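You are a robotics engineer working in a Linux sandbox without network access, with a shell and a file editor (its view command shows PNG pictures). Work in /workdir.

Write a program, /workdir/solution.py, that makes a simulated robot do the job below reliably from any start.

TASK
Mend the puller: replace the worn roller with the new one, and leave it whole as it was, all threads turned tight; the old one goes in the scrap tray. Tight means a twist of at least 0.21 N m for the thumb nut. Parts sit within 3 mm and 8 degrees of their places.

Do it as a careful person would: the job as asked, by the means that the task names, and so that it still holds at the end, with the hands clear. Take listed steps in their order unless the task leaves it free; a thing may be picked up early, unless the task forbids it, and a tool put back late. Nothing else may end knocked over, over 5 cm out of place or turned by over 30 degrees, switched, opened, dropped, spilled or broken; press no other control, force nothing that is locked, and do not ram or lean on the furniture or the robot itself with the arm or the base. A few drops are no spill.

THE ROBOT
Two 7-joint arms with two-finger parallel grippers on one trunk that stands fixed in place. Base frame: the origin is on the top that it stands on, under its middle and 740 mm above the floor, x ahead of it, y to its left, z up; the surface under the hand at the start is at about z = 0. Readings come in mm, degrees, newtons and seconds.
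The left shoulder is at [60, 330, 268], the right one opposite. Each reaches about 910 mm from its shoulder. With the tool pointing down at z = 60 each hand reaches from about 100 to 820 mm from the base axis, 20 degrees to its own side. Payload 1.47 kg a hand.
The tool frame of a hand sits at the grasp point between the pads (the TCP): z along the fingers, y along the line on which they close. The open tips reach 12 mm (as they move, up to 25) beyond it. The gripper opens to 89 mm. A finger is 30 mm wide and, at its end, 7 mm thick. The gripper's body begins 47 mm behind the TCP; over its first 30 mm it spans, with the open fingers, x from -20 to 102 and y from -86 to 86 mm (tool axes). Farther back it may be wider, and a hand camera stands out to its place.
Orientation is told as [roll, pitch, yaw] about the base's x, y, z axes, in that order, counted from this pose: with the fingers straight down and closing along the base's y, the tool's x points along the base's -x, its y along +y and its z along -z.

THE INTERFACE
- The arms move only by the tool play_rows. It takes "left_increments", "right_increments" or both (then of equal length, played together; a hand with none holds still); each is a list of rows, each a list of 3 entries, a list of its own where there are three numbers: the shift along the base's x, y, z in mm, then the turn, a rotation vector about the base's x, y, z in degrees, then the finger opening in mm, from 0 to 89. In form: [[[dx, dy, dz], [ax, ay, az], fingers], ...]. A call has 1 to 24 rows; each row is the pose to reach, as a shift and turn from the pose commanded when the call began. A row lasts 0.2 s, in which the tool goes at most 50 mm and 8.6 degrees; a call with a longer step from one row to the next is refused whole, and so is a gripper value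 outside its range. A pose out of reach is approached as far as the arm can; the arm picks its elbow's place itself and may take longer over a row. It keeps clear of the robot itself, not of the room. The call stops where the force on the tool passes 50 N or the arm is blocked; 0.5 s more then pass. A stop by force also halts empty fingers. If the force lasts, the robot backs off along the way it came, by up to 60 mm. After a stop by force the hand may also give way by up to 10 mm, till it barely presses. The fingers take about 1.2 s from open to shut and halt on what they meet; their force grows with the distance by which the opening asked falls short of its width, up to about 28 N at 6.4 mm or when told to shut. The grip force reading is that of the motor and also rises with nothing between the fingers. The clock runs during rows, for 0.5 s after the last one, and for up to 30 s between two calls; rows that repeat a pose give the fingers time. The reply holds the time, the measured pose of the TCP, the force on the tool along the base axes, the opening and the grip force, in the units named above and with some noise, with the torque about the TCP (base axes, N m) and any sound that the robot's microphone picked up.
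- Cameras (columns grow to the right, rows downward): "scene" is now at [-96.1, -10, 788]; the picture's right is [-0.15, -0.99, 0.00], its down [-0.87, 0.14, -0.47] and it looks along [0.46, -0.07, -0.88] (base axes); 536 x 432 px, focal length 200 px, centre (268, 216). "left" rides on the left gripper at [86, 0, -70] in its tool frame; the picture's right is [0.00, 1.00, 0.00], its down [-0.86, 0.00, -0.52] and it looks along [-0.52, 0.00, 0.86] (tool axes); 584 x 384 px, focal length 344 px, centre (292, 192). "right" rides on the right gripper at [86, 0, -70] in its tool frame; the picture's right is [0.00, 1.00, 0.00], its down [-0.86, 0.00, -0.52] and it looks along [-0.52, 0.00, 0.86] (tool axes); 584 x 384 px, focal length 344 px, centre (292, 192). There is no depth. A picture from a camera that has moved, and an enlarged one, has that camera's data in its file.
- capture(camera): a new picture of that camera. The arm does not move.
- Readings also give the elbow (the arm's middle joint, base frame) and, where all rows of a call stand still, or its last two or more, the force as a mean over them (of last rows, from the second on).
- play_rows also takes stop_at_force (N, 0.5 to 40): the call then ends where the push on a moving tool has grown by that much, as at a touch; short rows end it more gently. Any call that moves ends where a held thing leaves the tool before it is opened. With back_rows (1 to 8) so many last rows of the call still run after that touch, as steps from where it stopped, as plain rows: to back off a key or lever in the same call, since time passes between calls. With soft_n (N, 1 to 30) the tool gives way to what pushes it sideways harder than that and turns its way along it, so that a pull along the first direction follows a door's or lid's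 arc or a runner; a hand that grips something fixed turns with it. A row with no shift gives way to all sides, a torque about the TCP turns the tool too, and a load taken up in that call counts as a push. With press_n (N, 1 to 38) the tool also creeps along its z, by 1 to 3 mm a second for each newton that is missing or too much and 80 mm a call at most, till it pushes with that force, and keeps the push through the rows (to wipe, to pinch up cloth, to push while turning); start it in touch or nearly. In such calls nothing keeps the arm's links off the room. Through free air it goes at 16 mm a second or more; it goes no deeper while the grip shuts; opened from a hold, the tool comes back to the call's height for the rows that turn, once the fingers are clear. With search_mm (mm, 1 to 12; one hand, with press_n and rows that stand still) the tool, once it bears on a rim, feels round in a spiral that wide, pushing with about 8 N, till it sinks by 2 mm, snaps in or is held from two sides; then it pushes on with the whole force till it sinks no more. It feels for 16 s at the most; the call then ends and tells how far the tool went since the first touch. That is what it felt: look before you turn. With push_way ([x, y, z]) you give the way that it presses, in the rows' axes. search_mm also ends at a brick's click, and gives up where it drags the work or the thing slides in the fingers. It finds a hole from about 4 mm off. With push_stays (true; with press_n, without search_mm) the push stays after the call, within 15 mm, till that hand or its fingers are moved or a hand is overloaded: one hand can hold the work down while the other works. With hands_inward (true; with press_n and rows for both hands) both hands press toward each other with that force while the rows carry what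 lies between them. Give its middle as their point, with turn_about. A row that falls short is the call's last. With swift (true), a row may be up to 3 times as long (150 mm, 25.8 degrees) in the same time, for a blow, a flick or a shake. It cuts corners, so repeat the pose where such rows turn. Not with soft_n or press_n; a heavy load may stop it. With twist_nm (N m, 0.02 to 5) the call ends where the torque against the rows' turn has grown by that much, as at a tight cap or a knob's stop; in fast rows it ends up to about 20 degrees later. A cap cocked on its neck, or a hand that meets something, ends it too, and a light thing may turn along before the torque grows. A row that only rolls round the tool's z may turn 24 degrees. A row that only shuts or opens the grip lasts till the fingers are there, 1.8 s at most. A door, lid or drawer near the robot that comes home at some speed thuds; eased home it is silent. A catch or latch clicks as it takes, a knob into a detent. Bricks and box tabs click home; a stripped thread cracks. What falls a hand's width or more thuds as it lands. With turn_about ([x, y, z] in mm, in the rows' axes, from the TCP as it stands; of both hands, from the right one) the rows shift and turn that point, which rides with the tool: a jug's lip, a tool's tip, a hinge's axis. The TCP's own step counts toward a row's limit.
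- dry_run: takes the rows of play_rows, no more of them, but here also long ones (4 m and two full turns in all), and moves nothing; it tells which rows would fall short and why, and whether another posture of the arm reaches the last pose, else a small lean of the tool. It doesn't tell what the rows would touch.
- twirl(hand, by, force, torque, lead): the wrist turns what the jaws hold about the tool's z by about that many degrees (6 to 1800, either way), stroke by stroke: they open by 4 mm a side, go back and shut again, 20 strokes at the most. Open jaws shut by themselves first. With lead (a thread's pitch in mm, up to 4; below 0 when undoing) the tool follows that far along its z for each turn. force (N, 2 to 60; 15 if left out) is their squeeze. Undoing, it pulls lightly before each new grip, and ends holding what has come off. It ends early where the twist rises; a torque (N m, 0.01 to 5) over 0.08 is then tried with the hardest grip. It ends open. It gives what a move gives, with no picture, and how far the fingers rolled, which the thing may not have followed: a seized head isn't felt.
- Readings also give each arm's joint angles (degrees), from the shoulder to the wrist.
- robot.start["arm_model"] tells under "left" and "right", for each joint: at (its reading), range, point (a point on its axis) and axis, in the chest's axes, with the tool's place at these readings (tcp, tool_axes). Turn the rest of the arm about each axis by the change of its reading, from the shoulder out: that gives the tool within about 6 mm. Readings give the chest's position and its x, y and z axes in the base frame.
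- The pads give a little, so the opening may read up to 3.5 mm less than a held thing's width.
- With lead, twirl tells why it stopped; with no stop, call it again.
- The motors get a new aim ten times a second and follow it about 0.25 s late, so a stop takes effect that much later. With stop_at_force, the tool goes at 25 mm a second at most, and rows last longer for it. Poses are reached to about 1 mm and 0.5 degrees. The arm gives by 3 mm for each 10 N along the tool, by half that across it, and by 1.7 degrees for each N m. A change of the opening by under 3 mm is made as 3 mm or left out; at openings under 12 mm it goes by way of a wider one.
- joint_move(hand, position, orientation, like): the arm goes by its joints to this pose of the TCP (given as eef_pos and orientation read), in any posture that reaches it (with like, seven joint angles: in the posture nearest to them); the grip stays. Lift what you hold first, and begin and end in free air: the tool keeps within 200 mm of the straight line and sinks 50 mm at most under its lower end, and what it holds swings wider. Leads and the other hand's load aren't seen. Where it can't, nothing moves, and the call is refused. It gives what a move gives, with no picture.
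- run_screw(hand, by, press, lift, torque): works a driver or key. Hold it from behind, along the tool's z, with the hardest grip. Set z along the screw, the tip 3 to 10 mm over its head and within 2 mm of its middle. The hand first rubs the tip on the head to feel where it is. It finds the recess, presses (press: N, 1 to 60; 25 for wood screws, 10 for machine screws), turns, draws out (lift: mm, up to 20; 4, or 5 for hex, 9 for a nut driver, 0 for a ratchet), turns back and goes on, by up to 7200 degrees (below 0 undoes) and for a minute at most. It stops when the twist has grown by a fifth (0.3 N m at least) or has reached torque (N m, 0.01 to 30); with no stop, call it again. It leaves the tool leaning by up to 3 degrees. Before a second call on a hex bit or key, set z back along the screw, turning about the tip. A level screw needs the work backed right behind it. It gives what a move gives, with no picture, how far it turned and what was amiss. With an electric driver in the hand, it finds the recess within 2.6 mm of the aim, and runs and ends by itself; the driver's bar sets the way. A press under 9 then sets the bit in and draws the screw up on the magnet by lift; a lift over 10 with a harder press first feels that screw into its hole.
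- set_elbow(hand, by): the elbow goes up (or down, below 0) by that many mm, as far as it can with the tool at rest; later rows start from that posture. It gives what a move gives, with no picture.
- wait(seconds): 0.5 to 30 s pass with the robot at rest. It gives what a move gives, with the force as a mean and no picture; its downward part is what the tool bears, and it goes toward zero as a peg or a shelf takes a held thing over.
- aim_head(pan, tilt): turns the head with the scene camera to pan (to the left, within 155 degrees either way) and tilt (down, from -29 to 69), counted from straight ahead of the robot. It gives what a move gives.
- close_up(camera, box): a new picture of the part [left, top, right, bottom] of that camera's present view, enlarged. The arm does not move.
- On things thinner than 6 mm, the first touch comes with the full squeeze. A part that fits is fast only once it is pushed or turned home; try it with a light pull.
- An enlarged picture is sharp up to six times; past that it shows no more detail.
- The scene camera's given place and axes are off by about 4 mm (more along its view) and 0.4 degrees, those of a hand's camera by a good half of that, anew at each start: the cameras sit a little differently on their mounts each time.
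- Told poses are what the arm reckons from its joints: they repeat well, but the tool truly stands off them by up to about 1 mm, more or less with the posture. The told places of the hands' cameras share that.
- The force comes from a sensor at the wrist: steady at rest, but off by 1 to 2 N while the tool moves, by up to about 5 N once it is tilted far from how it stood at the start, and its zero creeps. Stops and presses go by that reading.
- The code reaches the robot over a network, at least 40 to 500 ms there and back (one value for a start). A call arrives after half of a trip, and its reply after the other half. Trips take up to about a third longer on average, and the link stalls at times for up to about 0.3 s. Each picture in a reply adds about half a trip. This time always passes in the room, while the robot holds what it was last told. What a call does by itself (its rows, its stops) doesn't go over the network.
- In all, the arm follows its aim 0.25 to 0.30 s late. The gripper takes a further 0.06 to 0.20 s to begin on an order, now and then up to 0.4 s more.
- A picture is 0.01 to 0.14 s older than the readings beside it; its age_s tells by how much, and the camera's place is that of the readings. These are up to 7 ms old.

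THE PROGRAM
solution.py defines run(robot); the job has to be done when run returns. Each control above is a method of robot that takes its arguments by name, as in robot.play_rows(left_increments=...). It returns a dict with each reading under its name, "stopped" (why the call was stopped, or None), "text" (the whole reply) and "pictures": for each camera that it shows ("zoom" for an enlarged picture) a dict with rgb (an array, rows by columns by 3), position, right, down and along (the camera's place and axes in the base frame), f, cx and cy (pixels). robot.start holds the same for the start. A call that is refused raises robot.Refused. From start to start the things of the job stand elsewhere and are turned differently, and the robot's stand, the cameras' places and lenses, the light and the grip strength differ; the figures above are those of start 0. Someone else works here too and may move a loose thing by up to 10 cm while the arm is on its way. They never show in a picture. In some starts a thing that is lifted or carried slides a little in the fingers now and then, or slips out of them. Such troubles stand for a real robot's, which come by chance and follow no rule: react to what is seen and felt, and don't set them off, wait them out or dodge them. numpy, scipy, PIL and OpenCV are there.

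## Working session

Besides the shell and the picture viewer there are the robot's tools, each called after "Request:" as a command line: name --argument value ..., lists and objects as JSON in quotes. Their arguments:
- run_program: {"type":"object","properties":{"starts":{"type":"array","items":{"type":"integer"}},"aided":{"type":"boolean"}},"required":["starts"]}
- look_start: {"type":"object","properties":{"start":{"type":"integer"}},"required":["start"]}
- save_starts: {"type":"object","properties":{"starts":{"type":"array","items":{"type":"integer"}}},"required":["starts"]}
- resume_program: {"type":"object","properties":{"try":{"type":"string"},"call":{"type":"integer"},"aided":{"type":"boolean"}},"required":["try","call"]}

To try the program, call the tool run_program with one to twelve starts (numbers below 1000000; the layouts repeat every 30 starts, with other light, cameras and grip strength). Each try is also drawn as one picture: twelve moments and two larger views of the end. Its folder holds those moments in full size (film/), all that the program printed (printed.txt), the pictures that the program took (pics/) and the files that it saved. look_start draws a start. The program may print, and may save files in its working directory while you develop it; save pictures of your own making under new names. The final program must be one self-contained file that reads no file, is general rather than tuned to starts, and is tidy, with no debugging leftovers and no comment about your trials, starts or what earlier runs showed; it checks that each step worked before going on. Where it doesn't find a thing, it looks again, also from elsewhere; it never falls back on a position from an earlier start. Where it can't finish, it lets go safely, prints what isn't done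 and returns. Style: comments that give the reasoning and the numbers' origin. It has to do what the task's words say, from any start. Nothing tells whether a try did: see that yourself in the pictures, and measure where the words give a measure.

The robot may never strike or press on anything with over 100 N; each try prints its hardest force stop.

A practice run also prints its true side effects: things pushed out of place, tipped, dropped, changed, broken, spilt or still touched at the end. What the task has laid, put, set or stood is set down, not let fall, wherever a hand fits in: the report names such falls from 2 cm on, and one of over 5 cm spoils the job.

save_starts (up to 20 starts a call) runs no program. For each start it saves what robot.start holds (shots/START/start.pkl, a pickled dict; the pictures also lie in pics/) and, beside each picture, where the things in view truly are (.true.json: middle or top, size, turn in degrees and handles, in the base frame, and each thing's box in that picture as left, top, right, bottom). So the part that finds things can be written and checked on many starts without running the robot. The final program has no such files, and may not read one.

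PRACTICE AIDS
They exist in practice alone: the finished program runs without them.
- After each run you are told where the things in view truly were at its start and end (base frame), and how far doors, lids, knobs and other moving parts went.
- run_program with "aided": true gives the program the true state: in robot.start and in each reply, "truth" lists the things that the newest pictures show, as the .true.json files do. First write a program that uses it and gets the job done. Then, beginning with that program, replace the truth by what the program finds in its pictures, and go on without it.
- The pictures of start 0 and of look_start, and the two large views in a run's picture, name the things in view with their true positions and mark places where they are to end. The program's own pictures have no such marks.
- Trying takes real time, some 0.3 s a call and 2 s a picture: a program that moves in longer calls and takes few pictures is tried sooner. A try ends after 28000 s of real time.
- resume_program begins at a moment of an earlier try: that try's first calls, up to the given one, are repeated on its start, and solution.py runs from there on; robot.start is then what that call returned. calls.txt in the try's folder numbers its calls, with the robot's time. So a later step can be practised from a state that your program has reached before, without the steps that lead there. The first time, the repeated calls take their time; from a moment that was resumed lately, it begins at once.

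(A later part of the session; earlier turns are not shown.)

```bash
cd /workdir && wc -l src/*.py && cat src/a_head.py src/b_geom.py src/c_parts.py
```

```text
   16 src/a_head.py
   82 src/b_geom.py
  151 src/c_parts.py
  309 src/d_vision.py
  298 src/e_arm.py
  765 src/f_job.py
 1621 total
"""Mend the film puller: nuts off, bridge off, worn roller to the scrap tray, new roller on,
bridge on, nuts on and tight.

Lengths are in mm and angles in degrees, in the base frame unless said otherwise. The robot
stands on the bench, so the bench is z = 0. Only the sizes of the parts are built in; every
place is measured in pictures.
"""
import contextlib
import functools
import itertools
from dataclasses import dataclass

import cv2
import numpy as np
from scipy.spatial.transform import Rotation


# ------------------------------------------------------------------------------ geometry

UP = np.array([0.0, 0.0, 1.0])


def spin(angle):
    """The turn by this angle about the vertical."""
    return Rotation.from_euler("z", angle, degrees=True)


def pitch(angle):
    """The turn by this angle about y, the line on which the fingers close."""
    return Rotation.from_euler("y", angle, degrees=True)


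def wrap(angle, period=360.0):
    """The angle's equivalent that is nearest to zero."""
    return (angle + period / 2) % period - period / 2


def gap(a, b):
    """Distance between two points as seen from above."""
    return float(np.hypot(a[0] - b[0], a[1] - b[1]))


@dataclass
class Pose:
    """A place and a turn. A part's origin is the middle of its top face, z out of that face.

    A hand's origin is the TCP and its turn is the orientation as the robot tells it, so its
    z points up the wrist, its fingers close along y and its camera stands out towards -x.
    """
    at: np.ndarray
    turn: Rotation

    @staticmethod
    def level(x, y, z, yaw=0.0):
        return Pose(np.array([x, y, z], float), spin(yaw))

    @property
    def yaw(self):
        x = self.turn.apply([1, 0, 0])
        return float(np.degrees(np.arctan2(x[1], x[0])))

    @property
    def axis(self):
        return self.turn.apply(UP)

    @property
    def tilt(self):
        return float(np.degrees(np.arccos(np.clip(self.axis[2], -1, 1))))

    def __mul__(self, other):
        return Pose(self.place(other.at), self.turn * other.turn)

    def inverse(self):
        return Pose(-self.turn.inv().apply(self.at), self.turn.inv())

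    def place(self, points):
        return self.turn.apply(points) + self.at

    def raised(self, by):
        return Pose(self.at + by * UP, self.turn)

    def at_height(self, z):
        return self.raised(z - self.at[2])

    def back(self, by):
        """Drawn back along its own z."""
        return Pose(self.at + by * self.axis, self.turn)

    def spun(self, angle):
        """Turned about its own z."""
        return Pose(self.at, self.turn * spin(angle))

    def nudged(self, step):
        """Shifted by step[:3] and turned by the rotation vector step[3:], in base axes."""
        return Pose(self.at + step[:3], Rotation.from_rotvec(step[3:], degrees=True) * self.turn)


ORIGIN = Pose.level(0, 0, 0)

# ------------------------------------------------------------------------------ the parts
# Sizes are measured in enlarged pictures. An outline is an array of edge samples, each a point
# and the edge's direction there, in the part's own frame.

STUD_X, SHAFT_X = 72.0, 23.0        # along the bridge, from its middle
BRIDGE_TOP, ROLLER_TOP, NUT_TOP = 94.0, 82.0, 110.0     # heights in the whole puller
TRAY_FLOOR, PLATE_TOP = 4.0, 11.0
PITCH = 1.25                        # M8, right-handed


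def arc(radius, z=0.0, x=0.0, count=32, start=0.0, sweep=360.0):
    a = np.radians(start + sweep * (np.arange(count) + 0.5) / count)
    c, s, one = np.cos(a), np.sin(a), np.ones(count)
    return np.c_[x + radius * c, radius * s, z * one, -s, c, 0 * one]


def line(a, b, count):
    a, b = np.array(a, float), np.array(b, float)
    share = np.linspace(0.1, 0.9, count)[:, None]       # corners are blurred: keep off them
    return np.c_[a + share * (b - a), np.tile((b - a) / np.linalg.norm(b - a), (count, 1))]


def polygon(corners, spacing):
    sides = zip(corners, np.roll(corners, -1, 0))
    return np.vstack([line(a, b, max(3, int(np.linalg.norm(b - a) / spacing))) for a, b in sides])


def rectangle(length, width, z=0.0):
    return np.array([[x * length / 2, y * width / 2, z]
                     for x, y in ((1, 1), (-1, 1), (-1, -1), (1, -1))])


@dataclass(eq=False)
class Shape:
    """A part as it stands in the puller, or another form in which it can rest."""
    colour: str
    face: np.ndarray        # outline of the top face
    body: np.ndarray        # points whose hull is the part
    symmetry: float         # it looks the same after this turn; 0 for a round part
    upright = ORIGIN

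    def outline(self, eye):
        return self.face

    @property
    def top(self):
        """The shape with only its top face's edges, which are the sharpest and never hidden."""
        return Shape(self.colour, self.face, self.body, self.symmetry)

    def turned_like(self, pose, other):
        """Of the poses that look the same as this one, that with the yaw nearest to the other's."""
        turn = wrap(other.yaw - pose.yaw)
        return pose.spun(turn - wrap(turn, self.symmetry) if self.symmetry else turn)

    def agrees(self, pose, other):
        """Whether two sightings can be of one pose; either may be 4 mm and 15 degrees off."""
        turn = wrap(self.turned_like(pose, other).yaw - other.yaw)
        return gap(pose.at, other.at) < 8 and abs(turn) <= 30

    def pillars(self, pose):
        """Upright cylinders (x, y, radius, top) that stand for it: one, or a fence of them."""
        if self.symmetry < 180:
            return [(*pose.at[:2], self.radius + 2, pose.at[2])]
        halves = np.maximum(np.abs(self.body[:, :2]).max(0) - 6, 0)
        xs, ys = (np.linspace(-half, half, int(half / 7) + 2) for half in halves)
        return [(*pose.place([x, y, 0])[:2], 8, pose.at[2])
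                for x in xs for y in ys if abs(x) == xs[-1] or abs(y) == ys[-1]]

    @property
    def lies(self):
        return abs(self.upright.axis[2]) < 0.5

    @property
    def grip_turns(self):
        """The turns of the hand at which the fingers can close on it."""
        return range(0, 360, self.symmetry or 30)

    @property
    def height(self):
        return -self.body[:, 2].min()

    @property
    def radius(self):
        return np.hypot(self.body[:, 0], self.body[:, 1]).max()


class Round(Shape):
    """A part given by its rims (radius, z) from the top down and the marks on either end, pitched
    over by an angle. On its side, its origin is over its middle and its top is towards -x."""

    def __init__(self, colour, rims, marks, symmetry=0, angle=0):
        self.rims, self.marks = np.array(rims, float), marks
        points = np.vstack([marks[:1]] + [arc(r, z, count=20, start=-9) for r, z in rims])[:, :3]
        turned = pitch(angle).apply(points)
        middle = (turned.min(0) + turned.max(0)) / 2
        self.upright = Pose(-np.r_[middle[:2], turned[:, 2].max()], pitch(angle))
        super().__init__(colour, np.vstack([arc(*rims[0], count=40), marks]),
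                         turned + self.upright.at, symmetry)

    @property
    def grip_turns(self):
        return range(0, 360, 90) if self.lies else super().grip_turns

    def outline(self, eye):
        """What shows from there of the rims, the marks and the lines where the sides turn away."""
        eye = self.upright.inverse().place(eye)
        radii, heights = self.rims.T
        edges = [arc(r, z) for r, z in self.rims]
        edges.append(self.marks + [0, 0, 0 if eye[2] > 0 else heights[-1], 0, 0, 0])
        for r, upper, lower in zip(np.maximum(radii[:-1], radii[1:]), heights, heights[1:]):
            half = np.arccos(r / max(gap(eye, ORIGIN.at), r))
            for angle in np.degrees(np.arctan2(eye[1], eye[0]) + np.array([half, -half])):
                rim = spin(angle).apply([r, 0, 0])
                edges.append(line(rim + upper * UP, rim + lower * UP, int(upper - lower) // 3))
        edges = np.vstack(edges)
        rays = eye - edges[:, :3]
        rays /= np.linalg.norm(rays, axis=1, keepdims=True)
        x, y, z = (edges[:, None, :3] + np.arange(1, 30)[:, None] * rays[:, None]).T
        hidden = np.hypot(x, y) < np.interp(-z, -heights, radii, 0, 0) - 0.3
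        edges = edges[~hidden.any(0)]
        return np.c_[self.upright.place(edges[:, :3]), self.upright.turn.apply(edges[:, 3:])]


class Heap(Shape):
    """The rough bulk of a part that has fallen against something and so fits no other form."""
    grip_turns = range(0, 360, 30)


# A nut is a knurled disc on a collar. A roller's two ends are alike, and so are the bridge's faces.
NUT_RIMS, BORE = [(14.05, 0), (15.2, -10.2), (9, -12), (9, -16)], arc(4.15, count=24)
ROLLER_RIMS, HUB = [(21, -0.45), (22, -60)], arc(12.05, count=40)
HEXAGON = polygon(arc(6.9, count=6, start=-30)[:, :3], 1.1)
NUT = Round("brass", NUT_RIMS, BORE)
ROLLER = Round("red", ROLLER_RIMS, np.vstack([HUB, HEXAGON]), 60)
BAR = np.vstack([polygon(rectangle(172, 30), 4)] +
                [arc(5.45, x=x, count=24) for x in (-SHAFT_X, SHAFT_X)])
BRIDGE = Shape("blue", np.vstack([BAR] + [arc(4.6, x=x, count=24) for x in (-STUD_X, STUD_X)]),
               np.vstack([rectangle(length, 30, z) for length in (172, 124, 74, 24)
                          for z in (0, -10)]), 180)
# The whole puller from above: the nuts stand on the bridge and hide its ends.
PULLER = Shape("blue", np.vstack([BAR[np.abs(BAR[:, 0]) < 50]] +
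                                 [NUT.face + [x, 0, 16, 0, 0, 0] for x in (-STUD_X, STUD_X)]),
               np.vstack([rectangle(110, 30, z) for z in (0, -10)]), 180)
TRAY = Shape("brass", polygon(rectangle(150, 120), 5),
             np.vstack([rectangle(144, 114, z) for z in (0, -40)]), 180)
# How each can rest on the bench; a quarter turn leads from one form to the one before it.
FORMS = {NUT: [NUT, Round("brass", NUT_RIMS, BORE, 360, -90),
               Round("brass", NUT_RIMS, BORE, 0, 180)],
         ROLLER: [ROLLER, Round("red", ROLLER_RIMS, HUB, 180, -90)],
         BRIDGE: [BRIDGE], TRAY: [TRAY]}
```

```bash
cd /workdir && cat src/e_arm.py
```

```text
# ------------------------------------------------------------------------------ moving

CLEAR = 122.0       # a carried part's underside passes 12 mm over the puller
HOVER = 180.0       # the TCP's height for a look round; the whole puller is then in the picture
PARKED = 330.0      # over the leaflet's top
TIPS = 25.0         # the fingers reach this far beyond the TCP
TOUCH = 4.0         # N; twice the force reading's error in motion
FIRM = 11.0         # N; more than a roller's friction on its hexagon, half of what the grip holds
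GIVE = 0.15         # mm a newton, by which the arm yields across the tool


class Failure(Exception):
    """A step cannot be done."""


class OutOfReach(Failure):
    """The arm has fallen short of a pose."""


class Dropped(Exception):
    """A part is not in the fingers, where it should be."""

    def __init__(self, part):
        super().__init__(f"the {part.name} has left the fingers")
        self.part = part


class Arm:
    """One arm. Rows count from the commanded pose, so that is kept here as the aim."""

    def __init__(self, robot, side):
        self.robot, self.side = robot, side
        self.sign = 1 if side == "left" else -1
        self.reply = robot.start
        self.shoulder = np.add(self.reply["chest position"],
                               self.reply["arm_model"][side]["point"][0])
        self.aim = self.pose
        self.opening = 89.0
        self.load = None            # the grip on what it holds
        self.parked = None          # the shoulder's swivel while it is parked
        self.mount = np.zeros(6)    # the camera's error

    def read(self, name):
        return np.array(self.reply[f"{self.side}_{name}"], float)

    @property
    def pose(self):
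        return Pose(self.read("eef_pos"),
                    Rotation.from_euler("xyz", self.read("orientation"), degrees=True))

    @property
    def stride(self):
        """A row's length. A load goes at 100 mm a second, so as not to fly far if it slips."""
        return 20 if self.load else 35

    def polar(self, at):
        x, y = at[:2] - self.shoulder[:2]
        return np.hypot(x, y), np.degrees(np.arctan2(y, x))

    def wrist(self, pose):
        """The hand's yaw from the line out of the shoulder. The last joint is in the middle of
        its range at 180 and cannot pass through 0."""
        return (pose.yaw - self.polar(pose.at)[1]) % 360

    def hand_at(self, at, wrist):
        return Pose.level(*at, self.polar(at)[1] + wrist)

    def along(self, pose):
        """The hand's pose there with the fingers closing across its x, the easier way round."""
        hands = [Pose.level(*pose.at, pose.yaw + turn) for turn in (0, 180)]
        return min(hands, key=lambda hand: abs(self.wrist(hand) - 180))

    def route(self, start, goal):
        """Poses a row apart on a nearly straight line that keeps off the arm's own foot, turning
        the way that the wrist can."""
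        def coordinates(pose, wrist):
            lean = (spin(-pose.yaw) * pose.turn).as_rotvec(degrees=True)
            return np.r_[pose.at, self.polar(pose.at)[1], wrist, lean]

        def trace(count):
            poses = []
            for *at, bearing, wrist, a, b, c in np.linspace(first, last, count + 1):
                radius = max(gap(at, self.shoulder), nearest)
                x, y, _ = self.shoulder + spin(bearing).apply([radius, 0, 0])
                lean = ORIGIN.nudged([0, 0, 0, a, b, c])
                poses.append(Pose.level(x, y, at[2], bearing + wrist) * lean)
            return poses

        joint = 180 + self.sign * self.read("joint angles")[6]
        first = coordinates(start, joint + wrap(self.wrist(start) - joint))
        last = coordinates(goal, self.wrist(goal))
        nearest = min(gap(start.at, self.shoulder), gap(goal.at, self.shoulder), 300)
        trial = trace(20)
        legs = [a.inverse() * b for a, b in zip(trial, trial[1:])]
        rows = max(max(np.linalg.norm(leg.at) / self.stride, np.degrees(leg.turn.magnitude()) / 7.5)
                   for leg in legs)
        return trace(int(20 * rows) + 1)[1:]

    def steps(self, poses):
        """The poses as shifts and rotation vectors from the aim, running on past half a turn."""
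        steps, last = [], np.zeros(3)
        for pose in poses:
            turn = (pose.turn * self.aim.turn.inv()).as_rotvec(degrees=True)
            if np.linalg.norm(turn - last) > 180:
                turn *= 1 - 360 / np.linalg.norm(turn)
            steps.append(np.r_[pose.at - self.aim.at, turn])
            last = turn
        return steps

    def rows(self, steps):
        return {f"{self.side}_increments":
                [[step[:3].tolist(), step[3:].tolist(), float(self.opening)] for step in steps]}

    def play(self, steps, **options):
        """Plays the steps (shift and rotation vector each) and tells why they stopped, if so."""
        self.reply = self.robot.play_rows(**self.rows(steps), **options)
        self.aim, self.parked = self.aim.nudged(steps[-1]), None
        if self.reply["stopped"] or np.linalg.norm(self.aim.at - self.pose.at) > 5:
            self.aim = self.pose
        if self.load and not self.holds(self.load):
            part, self.load = self.load.part, None
            raise Dropped(part)
        return self.reply["stopped"]

    def holds(self, grip):
        return -6 < self.read("grip_width") - grip.width < 3    # the pads give up to 3.5 mm

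    def reaches(self, goals):
        """Whether the arm can go through these poses in turn."""
        routes = [self.route(a, b) for a, b in zip([self.aim] + goals, goals)]
        skip = sum(map(len, routes)) // (24 - len(routes)) + 1
        poses = [pose for route in routes for pose in route[::-skip][::-1]]
        try:
            return "fall short" not in self.robot.dry_run(**self.rows(self.steps(poses)))["text"]
        except self.robot.Refused:
            return False

    def go(self, *goals):
        """A move through free air."""
        for goal in goals:
            poses = self.route(self.aim, goal)
            for first in range(0, len(poses), 24):
                stopped = self.play(self.steps(poses[first:first + 24]))
                if stopped:
                    raise Failure(f"the {self.side} arm was {stopped}")
                miss = self.steps(poses[first:first + 24][-1:])[0] - self.steps([self.pose])[0]
                if np.linalg.norm(miss) > 5:
                    self.aim = self.pose
                    raise OutOfReach(f"the {self.side} arm does not reach {goal.at.round()}")
            # Each move lands 0.3 mm off at random, so readings only nudge the aim.
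            self.aim = self.aim.nudged(0.3 * self.steps([self.pose])[0])

    def follow(self, way, *then):
        """Goes this way if it is in reach, with the poses to come then; tells whether it has."""
        if not self.reaches(way + list(then)):
            return False
        try:
            self.go(*way)
        except OutOfReach:      # at the edge of the reach a dry run can be wrong
            return False
        if self.aim.tilt > 20 and self.read("elbow")[2] < 400:  # the forearm would sweep the bench
            self.reply = self.robot.set_elbow(hand=self.side, by=200)
        return True

    def rise(self, z=HOVER):
        """Goes straight up to that height, or as far as the arm reaches."""
        by = z - self.aim.at[2]
        if by > 2:
            marks = np.linspace(0, by, int(by / self.stride) + 2)[1:]
            stopped = self.play([np.r_[mark * UP, 0, 0, 0] for mark in marks])
            if stopped:
                raise Failure(f"the {self.side} arm was {stopped}")

    def park(self, swivel=0.0):
        """Out to the side and out of the head camera's way, in the arm's usual posture.

        The upper arm stands upright there, so the first joint can turn on by the swivel while
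        the third turns back. That swings the shoulder's housing away from the other arm's work.
        """
        out = spin(70 * self.sign).apply([440, 0, PARKED])
        place = self.hand_at(self.shoulder * [1, 1, 0] + out, 180)
        if self.parked is None:
            self.rise(PARKED)
            self.follow([place])    # where the joints have wound up, they find their own way
        if self.parked != swivel:
            with contextlib.suppress(self.robot.Refused):       # any posture will do at a pinch
                self.reply = self.robot.joint_move(
                    hand=self.side, position=place.at.tolist(), orientation=[0, 0, place.yaw],
                    like=[-70 - swivel, 0, swivel, 100, 0, 80, 0])
            self.aim, self.parked = self.pose, swivel

    def feel(self, way, slow=0.0, force=TOUCH):
        """Moves by this shift, the last slow mm at 5 mm a second; tells what stopped it, if so."""
        length = np.linalg.norm(way)
        fast = max(length - slow, 0)
        marks = np.r_[np.linspace(0, fast, int(np.ceil(fast / 45)) + 1)[1:],
                      np.linspace(fast, length, min(int(np.ceil(length - fast)), 18) + 1)[1:]]
        steps = [np.r_[way * mark / length, 0, 0, 0] for mark in marks]
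        return self.play(steps, stop_at_force=force) if steps else None

    def give_way(self):
        """Follows a push from the side, such as a pin's on a part that slides along it."""
        self.play([np.r_[GIVE * self.read("contact_force")[:2], 0, 0, 0, 0]])

    def sink(self, goal, slow=0.0, beyond=0.0, way=-UP, force=TOUCH):
        """Goes along the way as far as the goal, and feels on for beyond mm; tells how far
        short of the goal the hand was held up.

        A stop may be only a chamfer pushing the part aside, so the hand gives way and goes on
        for as long as it gains.
        """
        left = (goal.at - self.pose.at) @ way
        while True:
            length = (goal.at - self.aim.at) @ way + beyond
            stopped = self.feel(length * way, slow + beyond, force)
            before, left = left, (goal.at - self.pose.at) @ way
            if not stopped or "blocked" in stopped or left < 1 or before - left < 0.7:
                return left
            self.give_way()

    def creep(self, goal, axis):
        """Sinks down the axis at 11 mm a second; tells how far short the hand was held up.
        Unlike the pads, the links are hard, and strike with 4 to 5 N for each mm a second."""
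        for back in np.arange(0, max((self.aim.at - goal.at) @ axis - 1, 1), 40)[::-1]:
            short = self.sink(Pose(goal.at + back * axis, goal.turn), 40, way=-axis)
            if short > 2:
                break
        return short + back

    def roll(self, angle, rise=0.0, **options):
        """Turns the hand about the vertical, at the 24 degrees a row that pure rolls may take."""
        count = int(abs(angle) / 23.9) + 1
        return self.play([np.array([0, 0, rise, 0, 0, angle]) * (k + 1) / count
                          for k in range(count)], **options)

    def fingers(self, opening):
        self.load = None
        if opening != self.opening:
            self.opening = opening
            self.play([np.zeros(6)])

    def grip(self, grip):
        """Shuts the fingers; opens them again if they meet something else or nothing."""
        self.fingers(0.0)
        if isinstance(grip.form, Heap) and self.read("grip_width") > 7:     # the bridge is 10 thick
            grip.width = float(self.read("grip_width"))
        if self.holds(grip):
            self.load = grip
        else:
            self.fingers(grip.opening)
        return self.load is not None

    def let_go(self):
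        self.fingers(self.load.opening)
        self.rise()

    def view(self):
        return View(self.robot.capture(camera=self.side)["pictures"][self.side], self.mount)


def enlarge(robot, camera, view, pose, radius):
    """A close-up of the part of the camera's whole view that shows this much round the pose."""
    pixels = view.project(pose.place(rectangle(2 * radius, 2 * radius)))
    middle = (pixels.min(0) + pixels.max(0)) / 2
    half = view.size / 2 * np.clip((np.ptp(pixels, axis=0) / view.size).max(), 1 / 6, 1)
    middle = np.clip(middle, half, view.size - half)
    box = [int(round(value)) for value in (*(middle - half), *(middle + half))]
    return View(robot.close_up(camera=camera, box=box)["pictures"]["zoom"], view.mount)


def above(hand):
    """The hand drawn back along its fingers to the height for a look round."""
    return hand.back((HOVER - hand.at[2]) / hand.axis[2])


@functools.cache
def hand_points(opening):
    """Points that fill the fingers, which thicken towards their links, the camera, the gripper's
    body and the wrist, whose joint stands 76 mm to whichever side the forearm comes from."""
    boxes = [((-15, 15), opening / 2 + 8 + 0.4 * (z + TIPS), (z, z)) for z in range(-25, 56, 10)]
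    boxes += [((-20, 20), opening / 2 + 41, (55, 80)), ((-102, -20), 30, (50, 110)),
              ((-45, 45), 52, (80, 200)), ((-105, 130), 105, (210, 280))]
    return np.array([point for x, half, z in boxes for point in itertools.product(*[
        np.linspace(a, b, 1 + int(np.ceil((b - a) / max(12, z[0] / 6))))
        for a, b in (x, (-half, half), z)])])


def clearance(points, pillars):
    """The least distance between the points and the upright pillars (x, y, radius, top), up to
    40 mm, which is ample; below zero where they meet."""
    middles, reach = pillars[:, :2], pillars[:, 2:3] + 40
    near = pillars[np.all((middles + reach > points[:, :2].min(0))
                          & (middles - reach < points[:, :2].max(0)), axis=1)]
    x, y, z = points[points[:, 2] < near[:, 3].max(initial=0) + 40].T[..., None]
    beside = np.sqrt((x - near[:, 0]) ** 2 + (y - near[:, 1]) ** 2) - near[:, 2]
    return np.maximum(beside, z - near[:, 3]).min(initial=40)
```

```bash
cd /workdir && sed -n 1,420p src/f_job.py
```

```text
# ------------------------------------------------------------------------------ the job

TRIES = 6
STROKE, STROKE_FROM = 230.0, 65.0       # the wrist's sweep for a nut keeps 40 degrees off its stops
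STROKE_RISE = PITCH * STROKE / 360
THREAD = 7.0                            # a nut rests this far over its seat where its thread starts
PIN_TOPS = {NUT: 108.0, BRIDGE: 108.0, ROLLER: 92.0}    # of the studs and the shaft
# The nuts need 0.21 N m. One that was turned to a reading of 0.3 holds 0.25, and the fingers
# slip from about 0.4 on; the second figure is for a weak grip.
TORQUES = (0.36, 0.36, 0.29, 0.29)
# Lean and slide of the hand, for a part that lies awkwardly; the camera bars leans beyond -45.
STANCES = [(lean, 0) for lean in (0, 15, -15, 30, -30, 45, -45, 60)] + [(0, 1), (0, -1)]
# What to try where a part is held up: its holes have 1 mm of play, the roller's hexagon 7 degrees.
SHIFTS = [np.r_[point, 0, 0, 0] for radius in (1, 2) for point in arc(radius, count=6)[:, :3]]
TWISTS = [np.r_[0, 0, 0, 0, 0, sign * angle] for angle in range(5, 31, 5) for sign in (1, -1)]


@dataclass(eq=False)
class Part:
    name: str
    shape: Shape
    depth: float = 0        # of a grip's middle under the top face
    seat: Pose = None       # its place in the puller's frame
    scrap: bool = False     # then it need not be stood up if it has fallen over
    lift: float = 0         # how far over its seat it was last seen on its pins
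    pose: Pose = None       # where it was last seen loose; None in the puller or in a hand
    form: Shape = None      # how it rests there

    def grasp(self, pose, form, turn=0.0, lean=0.0, slide=0):
        """The hand's pose and the grip, with the hand turned and leant by so much on the part,
        and slid to one side or the other as far as its pads still hold.

        The tips go 12 mm past the grip's middle, or till 2 mm over what the part rests on; a
        leaning pad, 30 mm wide, takes the part nearer to its low corner.
        """
        turned = pose.spun(turn)
        length, width, _ = np.ptp(spin(-turn).apply(form.body), axis=0)
        depth = self.depth if form is self.shape else form.height / 2
        middle = Pose(pose.back(-depth).at, turned.turn * pitch(lean))
        sine, _, cosine = pitch(lean).apply(UP)
        aside = 10 * sine + slide * max(12, length / 2 - 16)
        room = form.height - depth - 2 - abs(sine) * (15 - abs(aside))
        hand = middle * Pose.level(-aside, 0, TIPS - min(12, room / cosine))
        pose = form.turned_like(pose, turned)
        if isinstance(form, Heap):      # it is let go askew, which topples a bridge on its edge
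            pose = Pose(pose.at, turned.turn * Rotation.from_euler("x", 25, degrees=True)
                        * spin(pose.yaw - turned.yaw))
        elif form is not self.shape and not self.scrap and lean <= 0 \
                and abs(wrap(pose.yaw - turned.yaw)) < 1:
            # From over its top end, the hand can give it a quarter turn towards upright.
            forms = FORMS[self.shape]
            form = forms[forms.index(form) - 1]
            pose = Pose(middle.at, turned.turn * pitch(-90)).back(form.height / 2)
        return hand, Grip(self, form, hand.inverse() * pose, width)


@dataclass
class Grip:
    part: Part
    form: Shape             # in which it is to be set down
    held: Pose              # the pose of that form in the hand's frame
    width: float            # between the fingers

    @property
    def opening(self):
        """With 6 mm to spare a side; a heap is less well known."""
        return min(self.width + (20 if isinstance(self.form, Heap) else 12), 89)


class Job:
    def __init__(self, robot):
        self.robot = robot
        self.arms = [Arm(robot, "left"), Arm(robot, "right")]
        self.main = None            # the arm on the tray's side works at the puller
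        self.puller = self.leaflet = None
        self.head_mount = np.zeros(6)
        self.kept_free = []         # pillars that keep a place for the bridge
        self.nuts = [Part("thumb nut", NUT, 8, Pose.level(x, 0, NUT_TOP - BRIDGE_TOP))
                     for x in (STUD_X, -STUD_X)]
        self.bridge = Part("bridge", BRIDGE, 5, ORIGIN)
        seat = Pose.level(SHAFT_X, 0, ROLLER_TOP - BRIDGE_TOP)
        self.worn = Part("worn roller", ROLLER, 20, seat, scrap=True)
        self.new = Part("new roller", ROLLER, 20, seat)
        self.tray = Part("scrap tray", TRAY)
        self.parts = self.nuts + [self.bridge, self.worn, self.new, self.tray]

    # ---- finding things

    def overview(self):
        """The head camera's whole view and a close-up of the bench, with the arms out of it."""
        for arm in self.arms:
            arm.park(arm.parked or 0)
        self.robot.aim_head(pan=0, tilt=62)     # looks at the middle of the bench
        whole = View(self.robot.capture(camera="scene")["pictures"]["scene"], self.head_mount)
        return whole, enlarge(self.robot, "scene", whole, Pose.level(400, 0, 0), 430)

    def on_leaflet(self, at):
        """Whether a thing seen there would be only one of the leaflet's drawings."""
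        if self.leaflet is None:
            return False
        along, behind, _ = self.leaflet.inverse().place(at)
        return behind > 10 and abs(along) < 210 + 0.25 * behind

    def others(self, part=None):
        """Form and pose of each other part whose place is known, loose or in the puller."""
        return [(other.form, other.pose) if other.pose else (other.shape, self.puller * other.seat)
                for other in self.parts
                if other is not part and (other.pose or other.seat and self.puller)]

    def could_be(self, part):
        """A test that tells this part from those that look like it."""
        twins = [pose.back(-form.height / 2).at for form, pose in self.others(part)
                 if form.colour == part.shape.colour and form is not TRAY]

        def accept(view, form, pose):
            middle = pose.back(-form.height / 2).at
            if self.on_leaflet(pose.at) or any(view.apart(middle, twin) < 18 for twin in twins):
                return False
            roller = pose * form.upright
            if part.shape is ROLLER and gap(roller.inverse().place(view.eye), ORIGIN.at) > 60:
                return (redness(view, roller, 30) < 0.5) == (part is self.worn)  # the black band
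            return True
        return accept

    def sightings(self, shape, top, known=()):
        """A camera, its view and a place there that has the part's colour: first from the head,
        then from the hands, which go over the bench for what the head cannot see."""
        def sifted(places):
            return [near for k, near in enumerate(places) if not self.on_leaflet(near.at)
                    and all(gap(near.at, earlier.at) > 20 for earlier in places[:k])][:6]

        whole, bench = self.overview()
        for near in sifted(patches(bench, shape, top, known) + patches(whole, shape, top, known)):
            yield "scene", whole, near
        for y, x in itertools.product((-80, 80, -240, 240, -400, 400), (200, 340, 480)):
            arm = self.arms[0 if y > 100 else 1]
            if self.visit(arm, arm.hand_at(np.array([x, y, PARKED]), 180)):
                view = arm.view()
                for near in sifted(patches(view, shape, top, known)):
                    yield arm.side, view, near

    def find(self, name, shape, top, accept=lambda *_: True):
        """The pose of something that stands upright, from one close-up of it."""
        for camera, view, near in self.sightings(shape, top):
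            close = enlarge(self.robot, camera, view, near, shape.radius + 60)
            found = recognise(close, [shape], near, 45, accept)
            if found:
                return found[1]
        raise Failure(f"the {name} is not to be found")

    def locate(self, part):
        part.form = part.shape
        part.pose = self.find(part.name, part.shape, part.shape.height, self.could_be(part))

    def bulks(self, part, *colours):
        """Points round each other thing that has the part's colour or one of these; the places
        are good to 10 mm."""
        return [pose.place(form.body + 10 * np.sign(form.body - form.body.mean(0)))
                for form, pose in self.others(part) if form.colour in (part.shape.colour, *colours)]

    def search(self, part):
        """Finds a part that may have fallen or rolled, and how it rests: where it last was, at any
        patch of its colour that no known thing makes, in the tray, whose yellow hides a nut, or
        in the nip on either side of the rollers."""
        # The worn roller's orange can pass for red or brass.
        known = self.bulks(part) if part.shape is BRIDGE else self.bulks(part, "red")
        patched = (near for _, _, near in self.sightings(part.shape, part.shape.height, known))
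        nips = [self.puller * Pose.level(0, side, 0) for side in (30, -30)]
        for near in filter(None, itertools.chain([part.pose], patched, [self.tray.pose], nips)):
            found = self.examine(part, near.at_height(part.shape.height),
                                 known if gap(near.at, self.puller.at) > 45 else self.bulks(part))
            if found:
                part.form, part.pose = found
                return
        raise Failure(f"the {part.name} is not to be found")

    def examine(self, part, near, known):
        """The form and pose on which two views of the place agree; else a heap there, or None."""
        views, accept = self.views_round(near), self.could_be(part)
        finds = [recognise(view, FORMS[part.shape], near, 90, accept) for view in views]
        for (form, a), (other, b) in itertools.combinations(filter(None, finds), 2):
            if form is other and form.agrees(a, b):
                return form, Pose((a.at + b.at) / 2, a.turn)
        return carve(views, part.shape, near, known)

    def views_round(self, near):
        """Close-ups of a place from up to three sides, if may be with the puller not in between.

        The camera stands 170 mm out; the line of sight passes the bridge's height 45 mm out.
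        """
        options, views = [], []
        for arm, wrist in itertools.product(self.arms, (60, 180, 300, 240, 120)):
            over = arm.hand_at(near.at_height(HOVER + 60).at, wrist)
            along, across, _ = np.abs(self.puller.inverse().place(over.place([-45, 0, 0])))
            rank = along < 95 and across < 25, gap(arm.shoulder, near.at) - 300 * (arm is self.main)
            options.append((rank, arm, over * Pose.level(-85, 0, 0)))
        for _, arm, hand in sorted(options, key=lambda option: option[0]):
            if len(views) < 3 and all(abs(wrap(hand.yaw - view.hand.yaw)) > 45 for view in views) \
                    and self.visit(arm, hand):
                views.append(enlarge(self.robot, arm.side, arm.view(), near, 110))
        return views

    def look(self, arm, part):
        """Finds a loose part anew from above, as someone may have shifted it by 100 mm; tells
        whether it is seen, and rests as it was thought to."""
        view, near = arm.view(), part.pose.at_height(part.shape.height)
        found = recognise(view, FORMS[part.shape], near, 130, self.could_be(part))
        if found is None or found[0] is not part.form:
            return False
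        pose = found[1]
        if part.form.lies and not part.form.agrees(pose, part.pose):
            return False                # one view can take one end of a nut for the other
        if part.form is ROLLER:         # the bore's corners need more pixels
            close = enlarge(self.robot, arm.side, view, pose, 30)
            pose = fit([close], ROLLER.top, pose, STANDING)[0]
        part.pose = part.form.turned_like(pose, part.pose)
        return True

    def look_close(self, arm, part):
        """Measures a loose part from just over it; tells whether it is still there. If it is
        partly hidden, its colour has to do for that."""
        view, form = arm.view(), part.form
        if not isinstance(form, Heap):
            found = recognise(view, [form], part.pose, 10,
                              lambda view, form, pose: form.agrees(pose, part.pose))
            if found:
                part.pose = form.turned_like(found[1], part.pose)
                return True
        return view.share(form, part.pose) > 0.15

    def height_on_pins(self, view, part):
        """How far the part stands over its seat in the puller; None if it is not there."""
        seat = self.puller * part.seat
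        pose = fit_height(view, part.shape, seat, range(0, 25, 4), ON_PINS)
        if pose is None:
            return None
        part.pose, part.lift = None, max(pose.at[2] - seat.at[2], 0)
        return part.lift

    def inspect(self, part):
        """Looks down at the part's seat, and tells its height there as above. Glare can spoil
        one view, so a part counts as gone only if another side does not show it either."""
        arm, seat, views = self.main, self.puller * part.seat, []
        hand = arm.along(seat.at_height(HOVER))
        for turn in (0, 70 if arm.wrist(hand) < 180 else -70):
            self.travel(arm, hand.spun(turn))
            views.append(arm.view())
            if self.height_on_pins(views[-1], part) is not None:
                return part.lift
        # A nut that is cocked on its stud fits no outline, but its colour fills the place.
        if part.shape is NUT and max(view.share(NUT, seat.raised(THREAD)) for view in views) > 0.5:
            part.pose, part.lift = None, THREAD
            return part.lift
        return None

    def survey(self):
        """Finds everything roughly from the head, then the puller exactly from the hand."""
        whole, bench = self.overview()
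        self.leaflet = find_leaflet(bench)
        self.puller = rough = self.find("puller", PULLER, BRIDGE_TOP)
        self.locate(self.tray)
        self.locate(self.new)
        self.main = min(self.arms, key=lambda arm: gap(arm.shoulder, self.tray.pose.at))
        self.calibrate(self.main)
        # The head camera is up to 12 mm off at the bench; the puller tells by how much.
        error = self.puller.at - rough.at
        self.head_mount[:3] += whole.axes @ error
        for pose in (self.leaflet, self.tray.pose, self.new.pose):
            if pose:
                pose.at = pose.at + error
        # The bridge needs the most room, so its place is chosen before the nuts take theirs.
        _, grip = self.bridge.grasp(ORIGIN, BRIDGE)
        for hand in self.free_places(self.main, grip)[:1]:
            self.kept_free = BRIDGE.pillars(hand * grip.held)

    def calibrate(self, arm):
        """Fits the puller and the camera's mount together, from three sides.

        The mount's error turns with the hand and the puller does not, which tells them apart.
        The puller's x is made to point at the worn roller, the red one of the two.
        """
        middle = arm.along(self.puller.at_height(HOVER + 10))
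        views, poses = [], []
        for turn in (-90, 0, 90):
            if self.visit(arm, middle.spun(turn)):
                views.append(arm.view())
                pose = propose(views[-1], PULLER, self.puller, 30, 1)[0]
                poses.append(fit(views[-1:], PULLER, pose, STANDING)[0])
        if len(views) > 1:
            guess = Pose((poses[0].at + poses[-1].at) / 2, poses[0].turn)
            puller, mount, quality = fit(views, PULLER, guess, STANDING, MOUNT_ERROR,
                                         (6, 5, 4, 3, 2, 1.2, 0.8, 0.8))
        if len(views) < 2 or quality < 0.8:
            raise Failure("the puller cannot be measured")
        arm.mount = mount
        self.puller = max((puller, puller.spun(180)), key=lambda end: sum(
            redness(view, end * self.worn.seat, depth) for view in views for depth in (5, 50)))

    # ---- room for the hand

    def use(self, arm):
        self.arms[arm is self.arms[0]].park(100)
        if arm.parked:
            arm.park(0)
        return arm

    def pillars(self, but=None):
        """What stands on the bench, as upright cylinders (x, y, radius, top)."""
        rows = [(0, 0, 70, 130)] + [(*arm.shoulder[:2], 70, 130) for arm in self.arms]
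        # Along the puller: base plate and tabs, posts, knurled roller, gear and shaft.
        fixed = [(x, 43 if abs(x) < 90 else 16, PLATE_TOP) for x in range(-112, 113, 16)]
        fixed += [(x, 10, PIN_TOPS[NUT]) for x in (-STUD_X, STUD_X)]
        fixed += [(-SHAFT_X, 24, ROLLER_TOP), (SHAFT_X, 25, 22)]
        fixed += [(x, 8, PIN_TOPS[ROLLER]) for x in (-SHAFT_X, SHAFT_X)]
        if self.puller:
            rows += [(*self.puller.place([x, 0, 0])[:2], radius, top) for x, radius, top in fixed]
        if self.leaflet:    # 420 wide, 265 high, leaning back by 1 in 2; a brush can topple it
            rows += [(*self.leaflet.place([x, z / 2, 0])[:2], 25 if z else 12, z + 30)
                     for x in range(-210, 211, 30) for z in range(0, 265, 43)]
        for form, pose in self.others(but):
            rows += form.pillars(pose)
        return np.array(rows, float)

    def way(self, arm, goal):
        """Up, across and down to the goal; no higher than the hand and its load need to pass."""
        points, load = hand_points(self.use(arm).opening), arm.load
        if load:
            points = np.vstack([points, load.held.place(load.form.body)])
        pillars = self.pillars(load and load.part)
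        for z in np.arange(goal.at[2], max(PARKED, goal.at[2]) + 40, 20):
            start, end = arm.aim.at_height(max(arm.aim.at[2], z)), goal.at_height(z)
            if all(clearance(pose.place(points), pillars) > 0 for pose in arm.route(start, end)):
                break
        return [start] * bool(z > arm.aim.at[2] + 2) + [end] * bool(z > goal.at[2]) + [goal]

    def travel(self, arm, goal):
        arm.go(*self.way(arm, goal))

    def visit(self, arm, goal):
        """Takes the empty hand there if it has room and reach, and tells whether it has."""
        return clearance(goal.place(hand_points(arm.opening)), self.pillars()) > 0 \
            and arm.follow(self.way(arm, goal))

    def free_places(self, arm, grip, flattest=60):
        """Poses of the hand that set its load on open bench near the puller, the best first.

        The hand tilts by no more than flattest, and the part settles the rest by itself; from
        65 degrees on the wrist would meet the bench.
        """
        pillars, points = self.pillars(grip.part), hand_points(grip.opening)
        if self.bridge.pose is None and grip.part is not self.bridge and self.kept_free:
            pillars = np.vstack([pillars, self.kept_free])
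        rest = Pose(grip.form.height * UP, pitch(min(0, flattest - grip.held.tilt)))
        hand = rest * grip.held.inverse()
        gripper = hand.place(points[points[:, 2] < 200])
        lowest = np.vstack([gripper, rest.place(grip.form.body)])[:, 2].min()
        hand, footprint = hand.raised(-lowest), grip.form.body * [1, 1, 0]
        places = []
        for x, y in itertools.product(range(100, 500, 20), range(-480, 481, 20)):
            at = np.array([x, y, 0.0])
            # Within easy reach, out of the tray, and not so far back that the leaflet is between.
            if all(gap(at, other.shoulder) > 250 for other in self.arms) \
                    and all(gap(at, user.shoulder) < 640 for user in (arm, self.main)) \
                    and gap(at, self.puller.at) < 330 and gap(at, self.tray.pose.at) > 80 \
                    and not (self.leaflet and self.leaflet.inverse().place(at)[1] > -60):
                for wrist in range(90, 271, 18):
                    foot = arm.hand_at(at, wrist)
                    strain = max(abs(wrist - 180), abs(wrap(wrist + hand.yaw - 180)))
                    berth = clearance(foot.place(footprint), pillars)
                    # A wrist that is drawn in to the shoulder makes the elbow sink, and a hand
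                    # that is tilted into line with the forearm makes the wrist's joints whirl.
                    cramp = max(250 - gap((foot * hand).back(250).at, arm.shoulder), 0)
                    if berth > 8 and strain < 140:
                        score = berth - gap(at, self.puller.at) / 15 - cramp / 10 \
                            - abs(strain - hand.tilt) / 20
                        places.append((score, foot))
        # A part on its side will need room for the grip that stands it up as well.
        righting, later = grip.part.grasp(ORIGIN.raised(grip.form.height), grip.form)
        roomy, good = [], 0
        for score, foot in sorted(places, key=lambda place: -place[0]):
            room = clearance((foot * hand).place(points), pillars)
            if room > 3:
                if grip.form.lies:
                    room = min(room, clearance((foot * righting).place(hand_points(later.opening)),
                                               pillars))
                roomy.append((score + min(10 * room - 30, room / 2, 10), foot * hand))
                good += room > 3
            if good == 200:
                break
        return [hand for _, hand in sorted(roomy, key=lambda place: -place[0])]

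    def is_final(self, arm, grip):
        """Whether this grip can take the part straight to where it belongs."""
        return arm is self.main and grip.held.tilt < 1 and abs(grip.held.at[0]) < 1 \
            and (grip.form is grip.part.shape or grip.part.scrap)

    # ---- picking up and putting down

    def approach(self, part, failed):
        """Brings a hand over a loose part for the best grip; gives the arm and its stance."""
        pillars, options = self.pillars(part), []
        for arm, turn, (lean, slide) in itertools.product(self.arms, part.form.grip_turns, STANCES):
            choice = arm, turn, lean, slide
            hand, grip = part.grasp(part.pose, part.form, turn, lean, slide)
            strain = abs(arm.wrist(hand) - 180)
            if strain < 160 and grip.width < 75:
                room = clearance(hand.place(hand_points(grip.opening)), pillars)
                score = min(5 * room, room, 15) - strain / 30 - grip.held.tilt / 5 \
                    - abs(lean) / 30 - 5 * abs(slide) - grip.width / 10 \
                    - 30 * failed.count(choice) + 15 * (arm is self.main) \
                    + 15 * self.is_final(arm, grip) + 35 * (grip.form is not part.form) \
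                    + 5 * (part is self.bridge and turn == 0)       # the way round that it was
                if room > -30:      # places are inexact, and a touch only stops the hand
                    options.append((score, choice, hand))
        for _, choice, hand in sorted(options, key=lambda option: -option[0]):
            if choice[0].follow(self.way(choice[0], above(hand)), hand):
                return choice
        raise Failure(f"the {part.name} lies where no hand gets at it")
```

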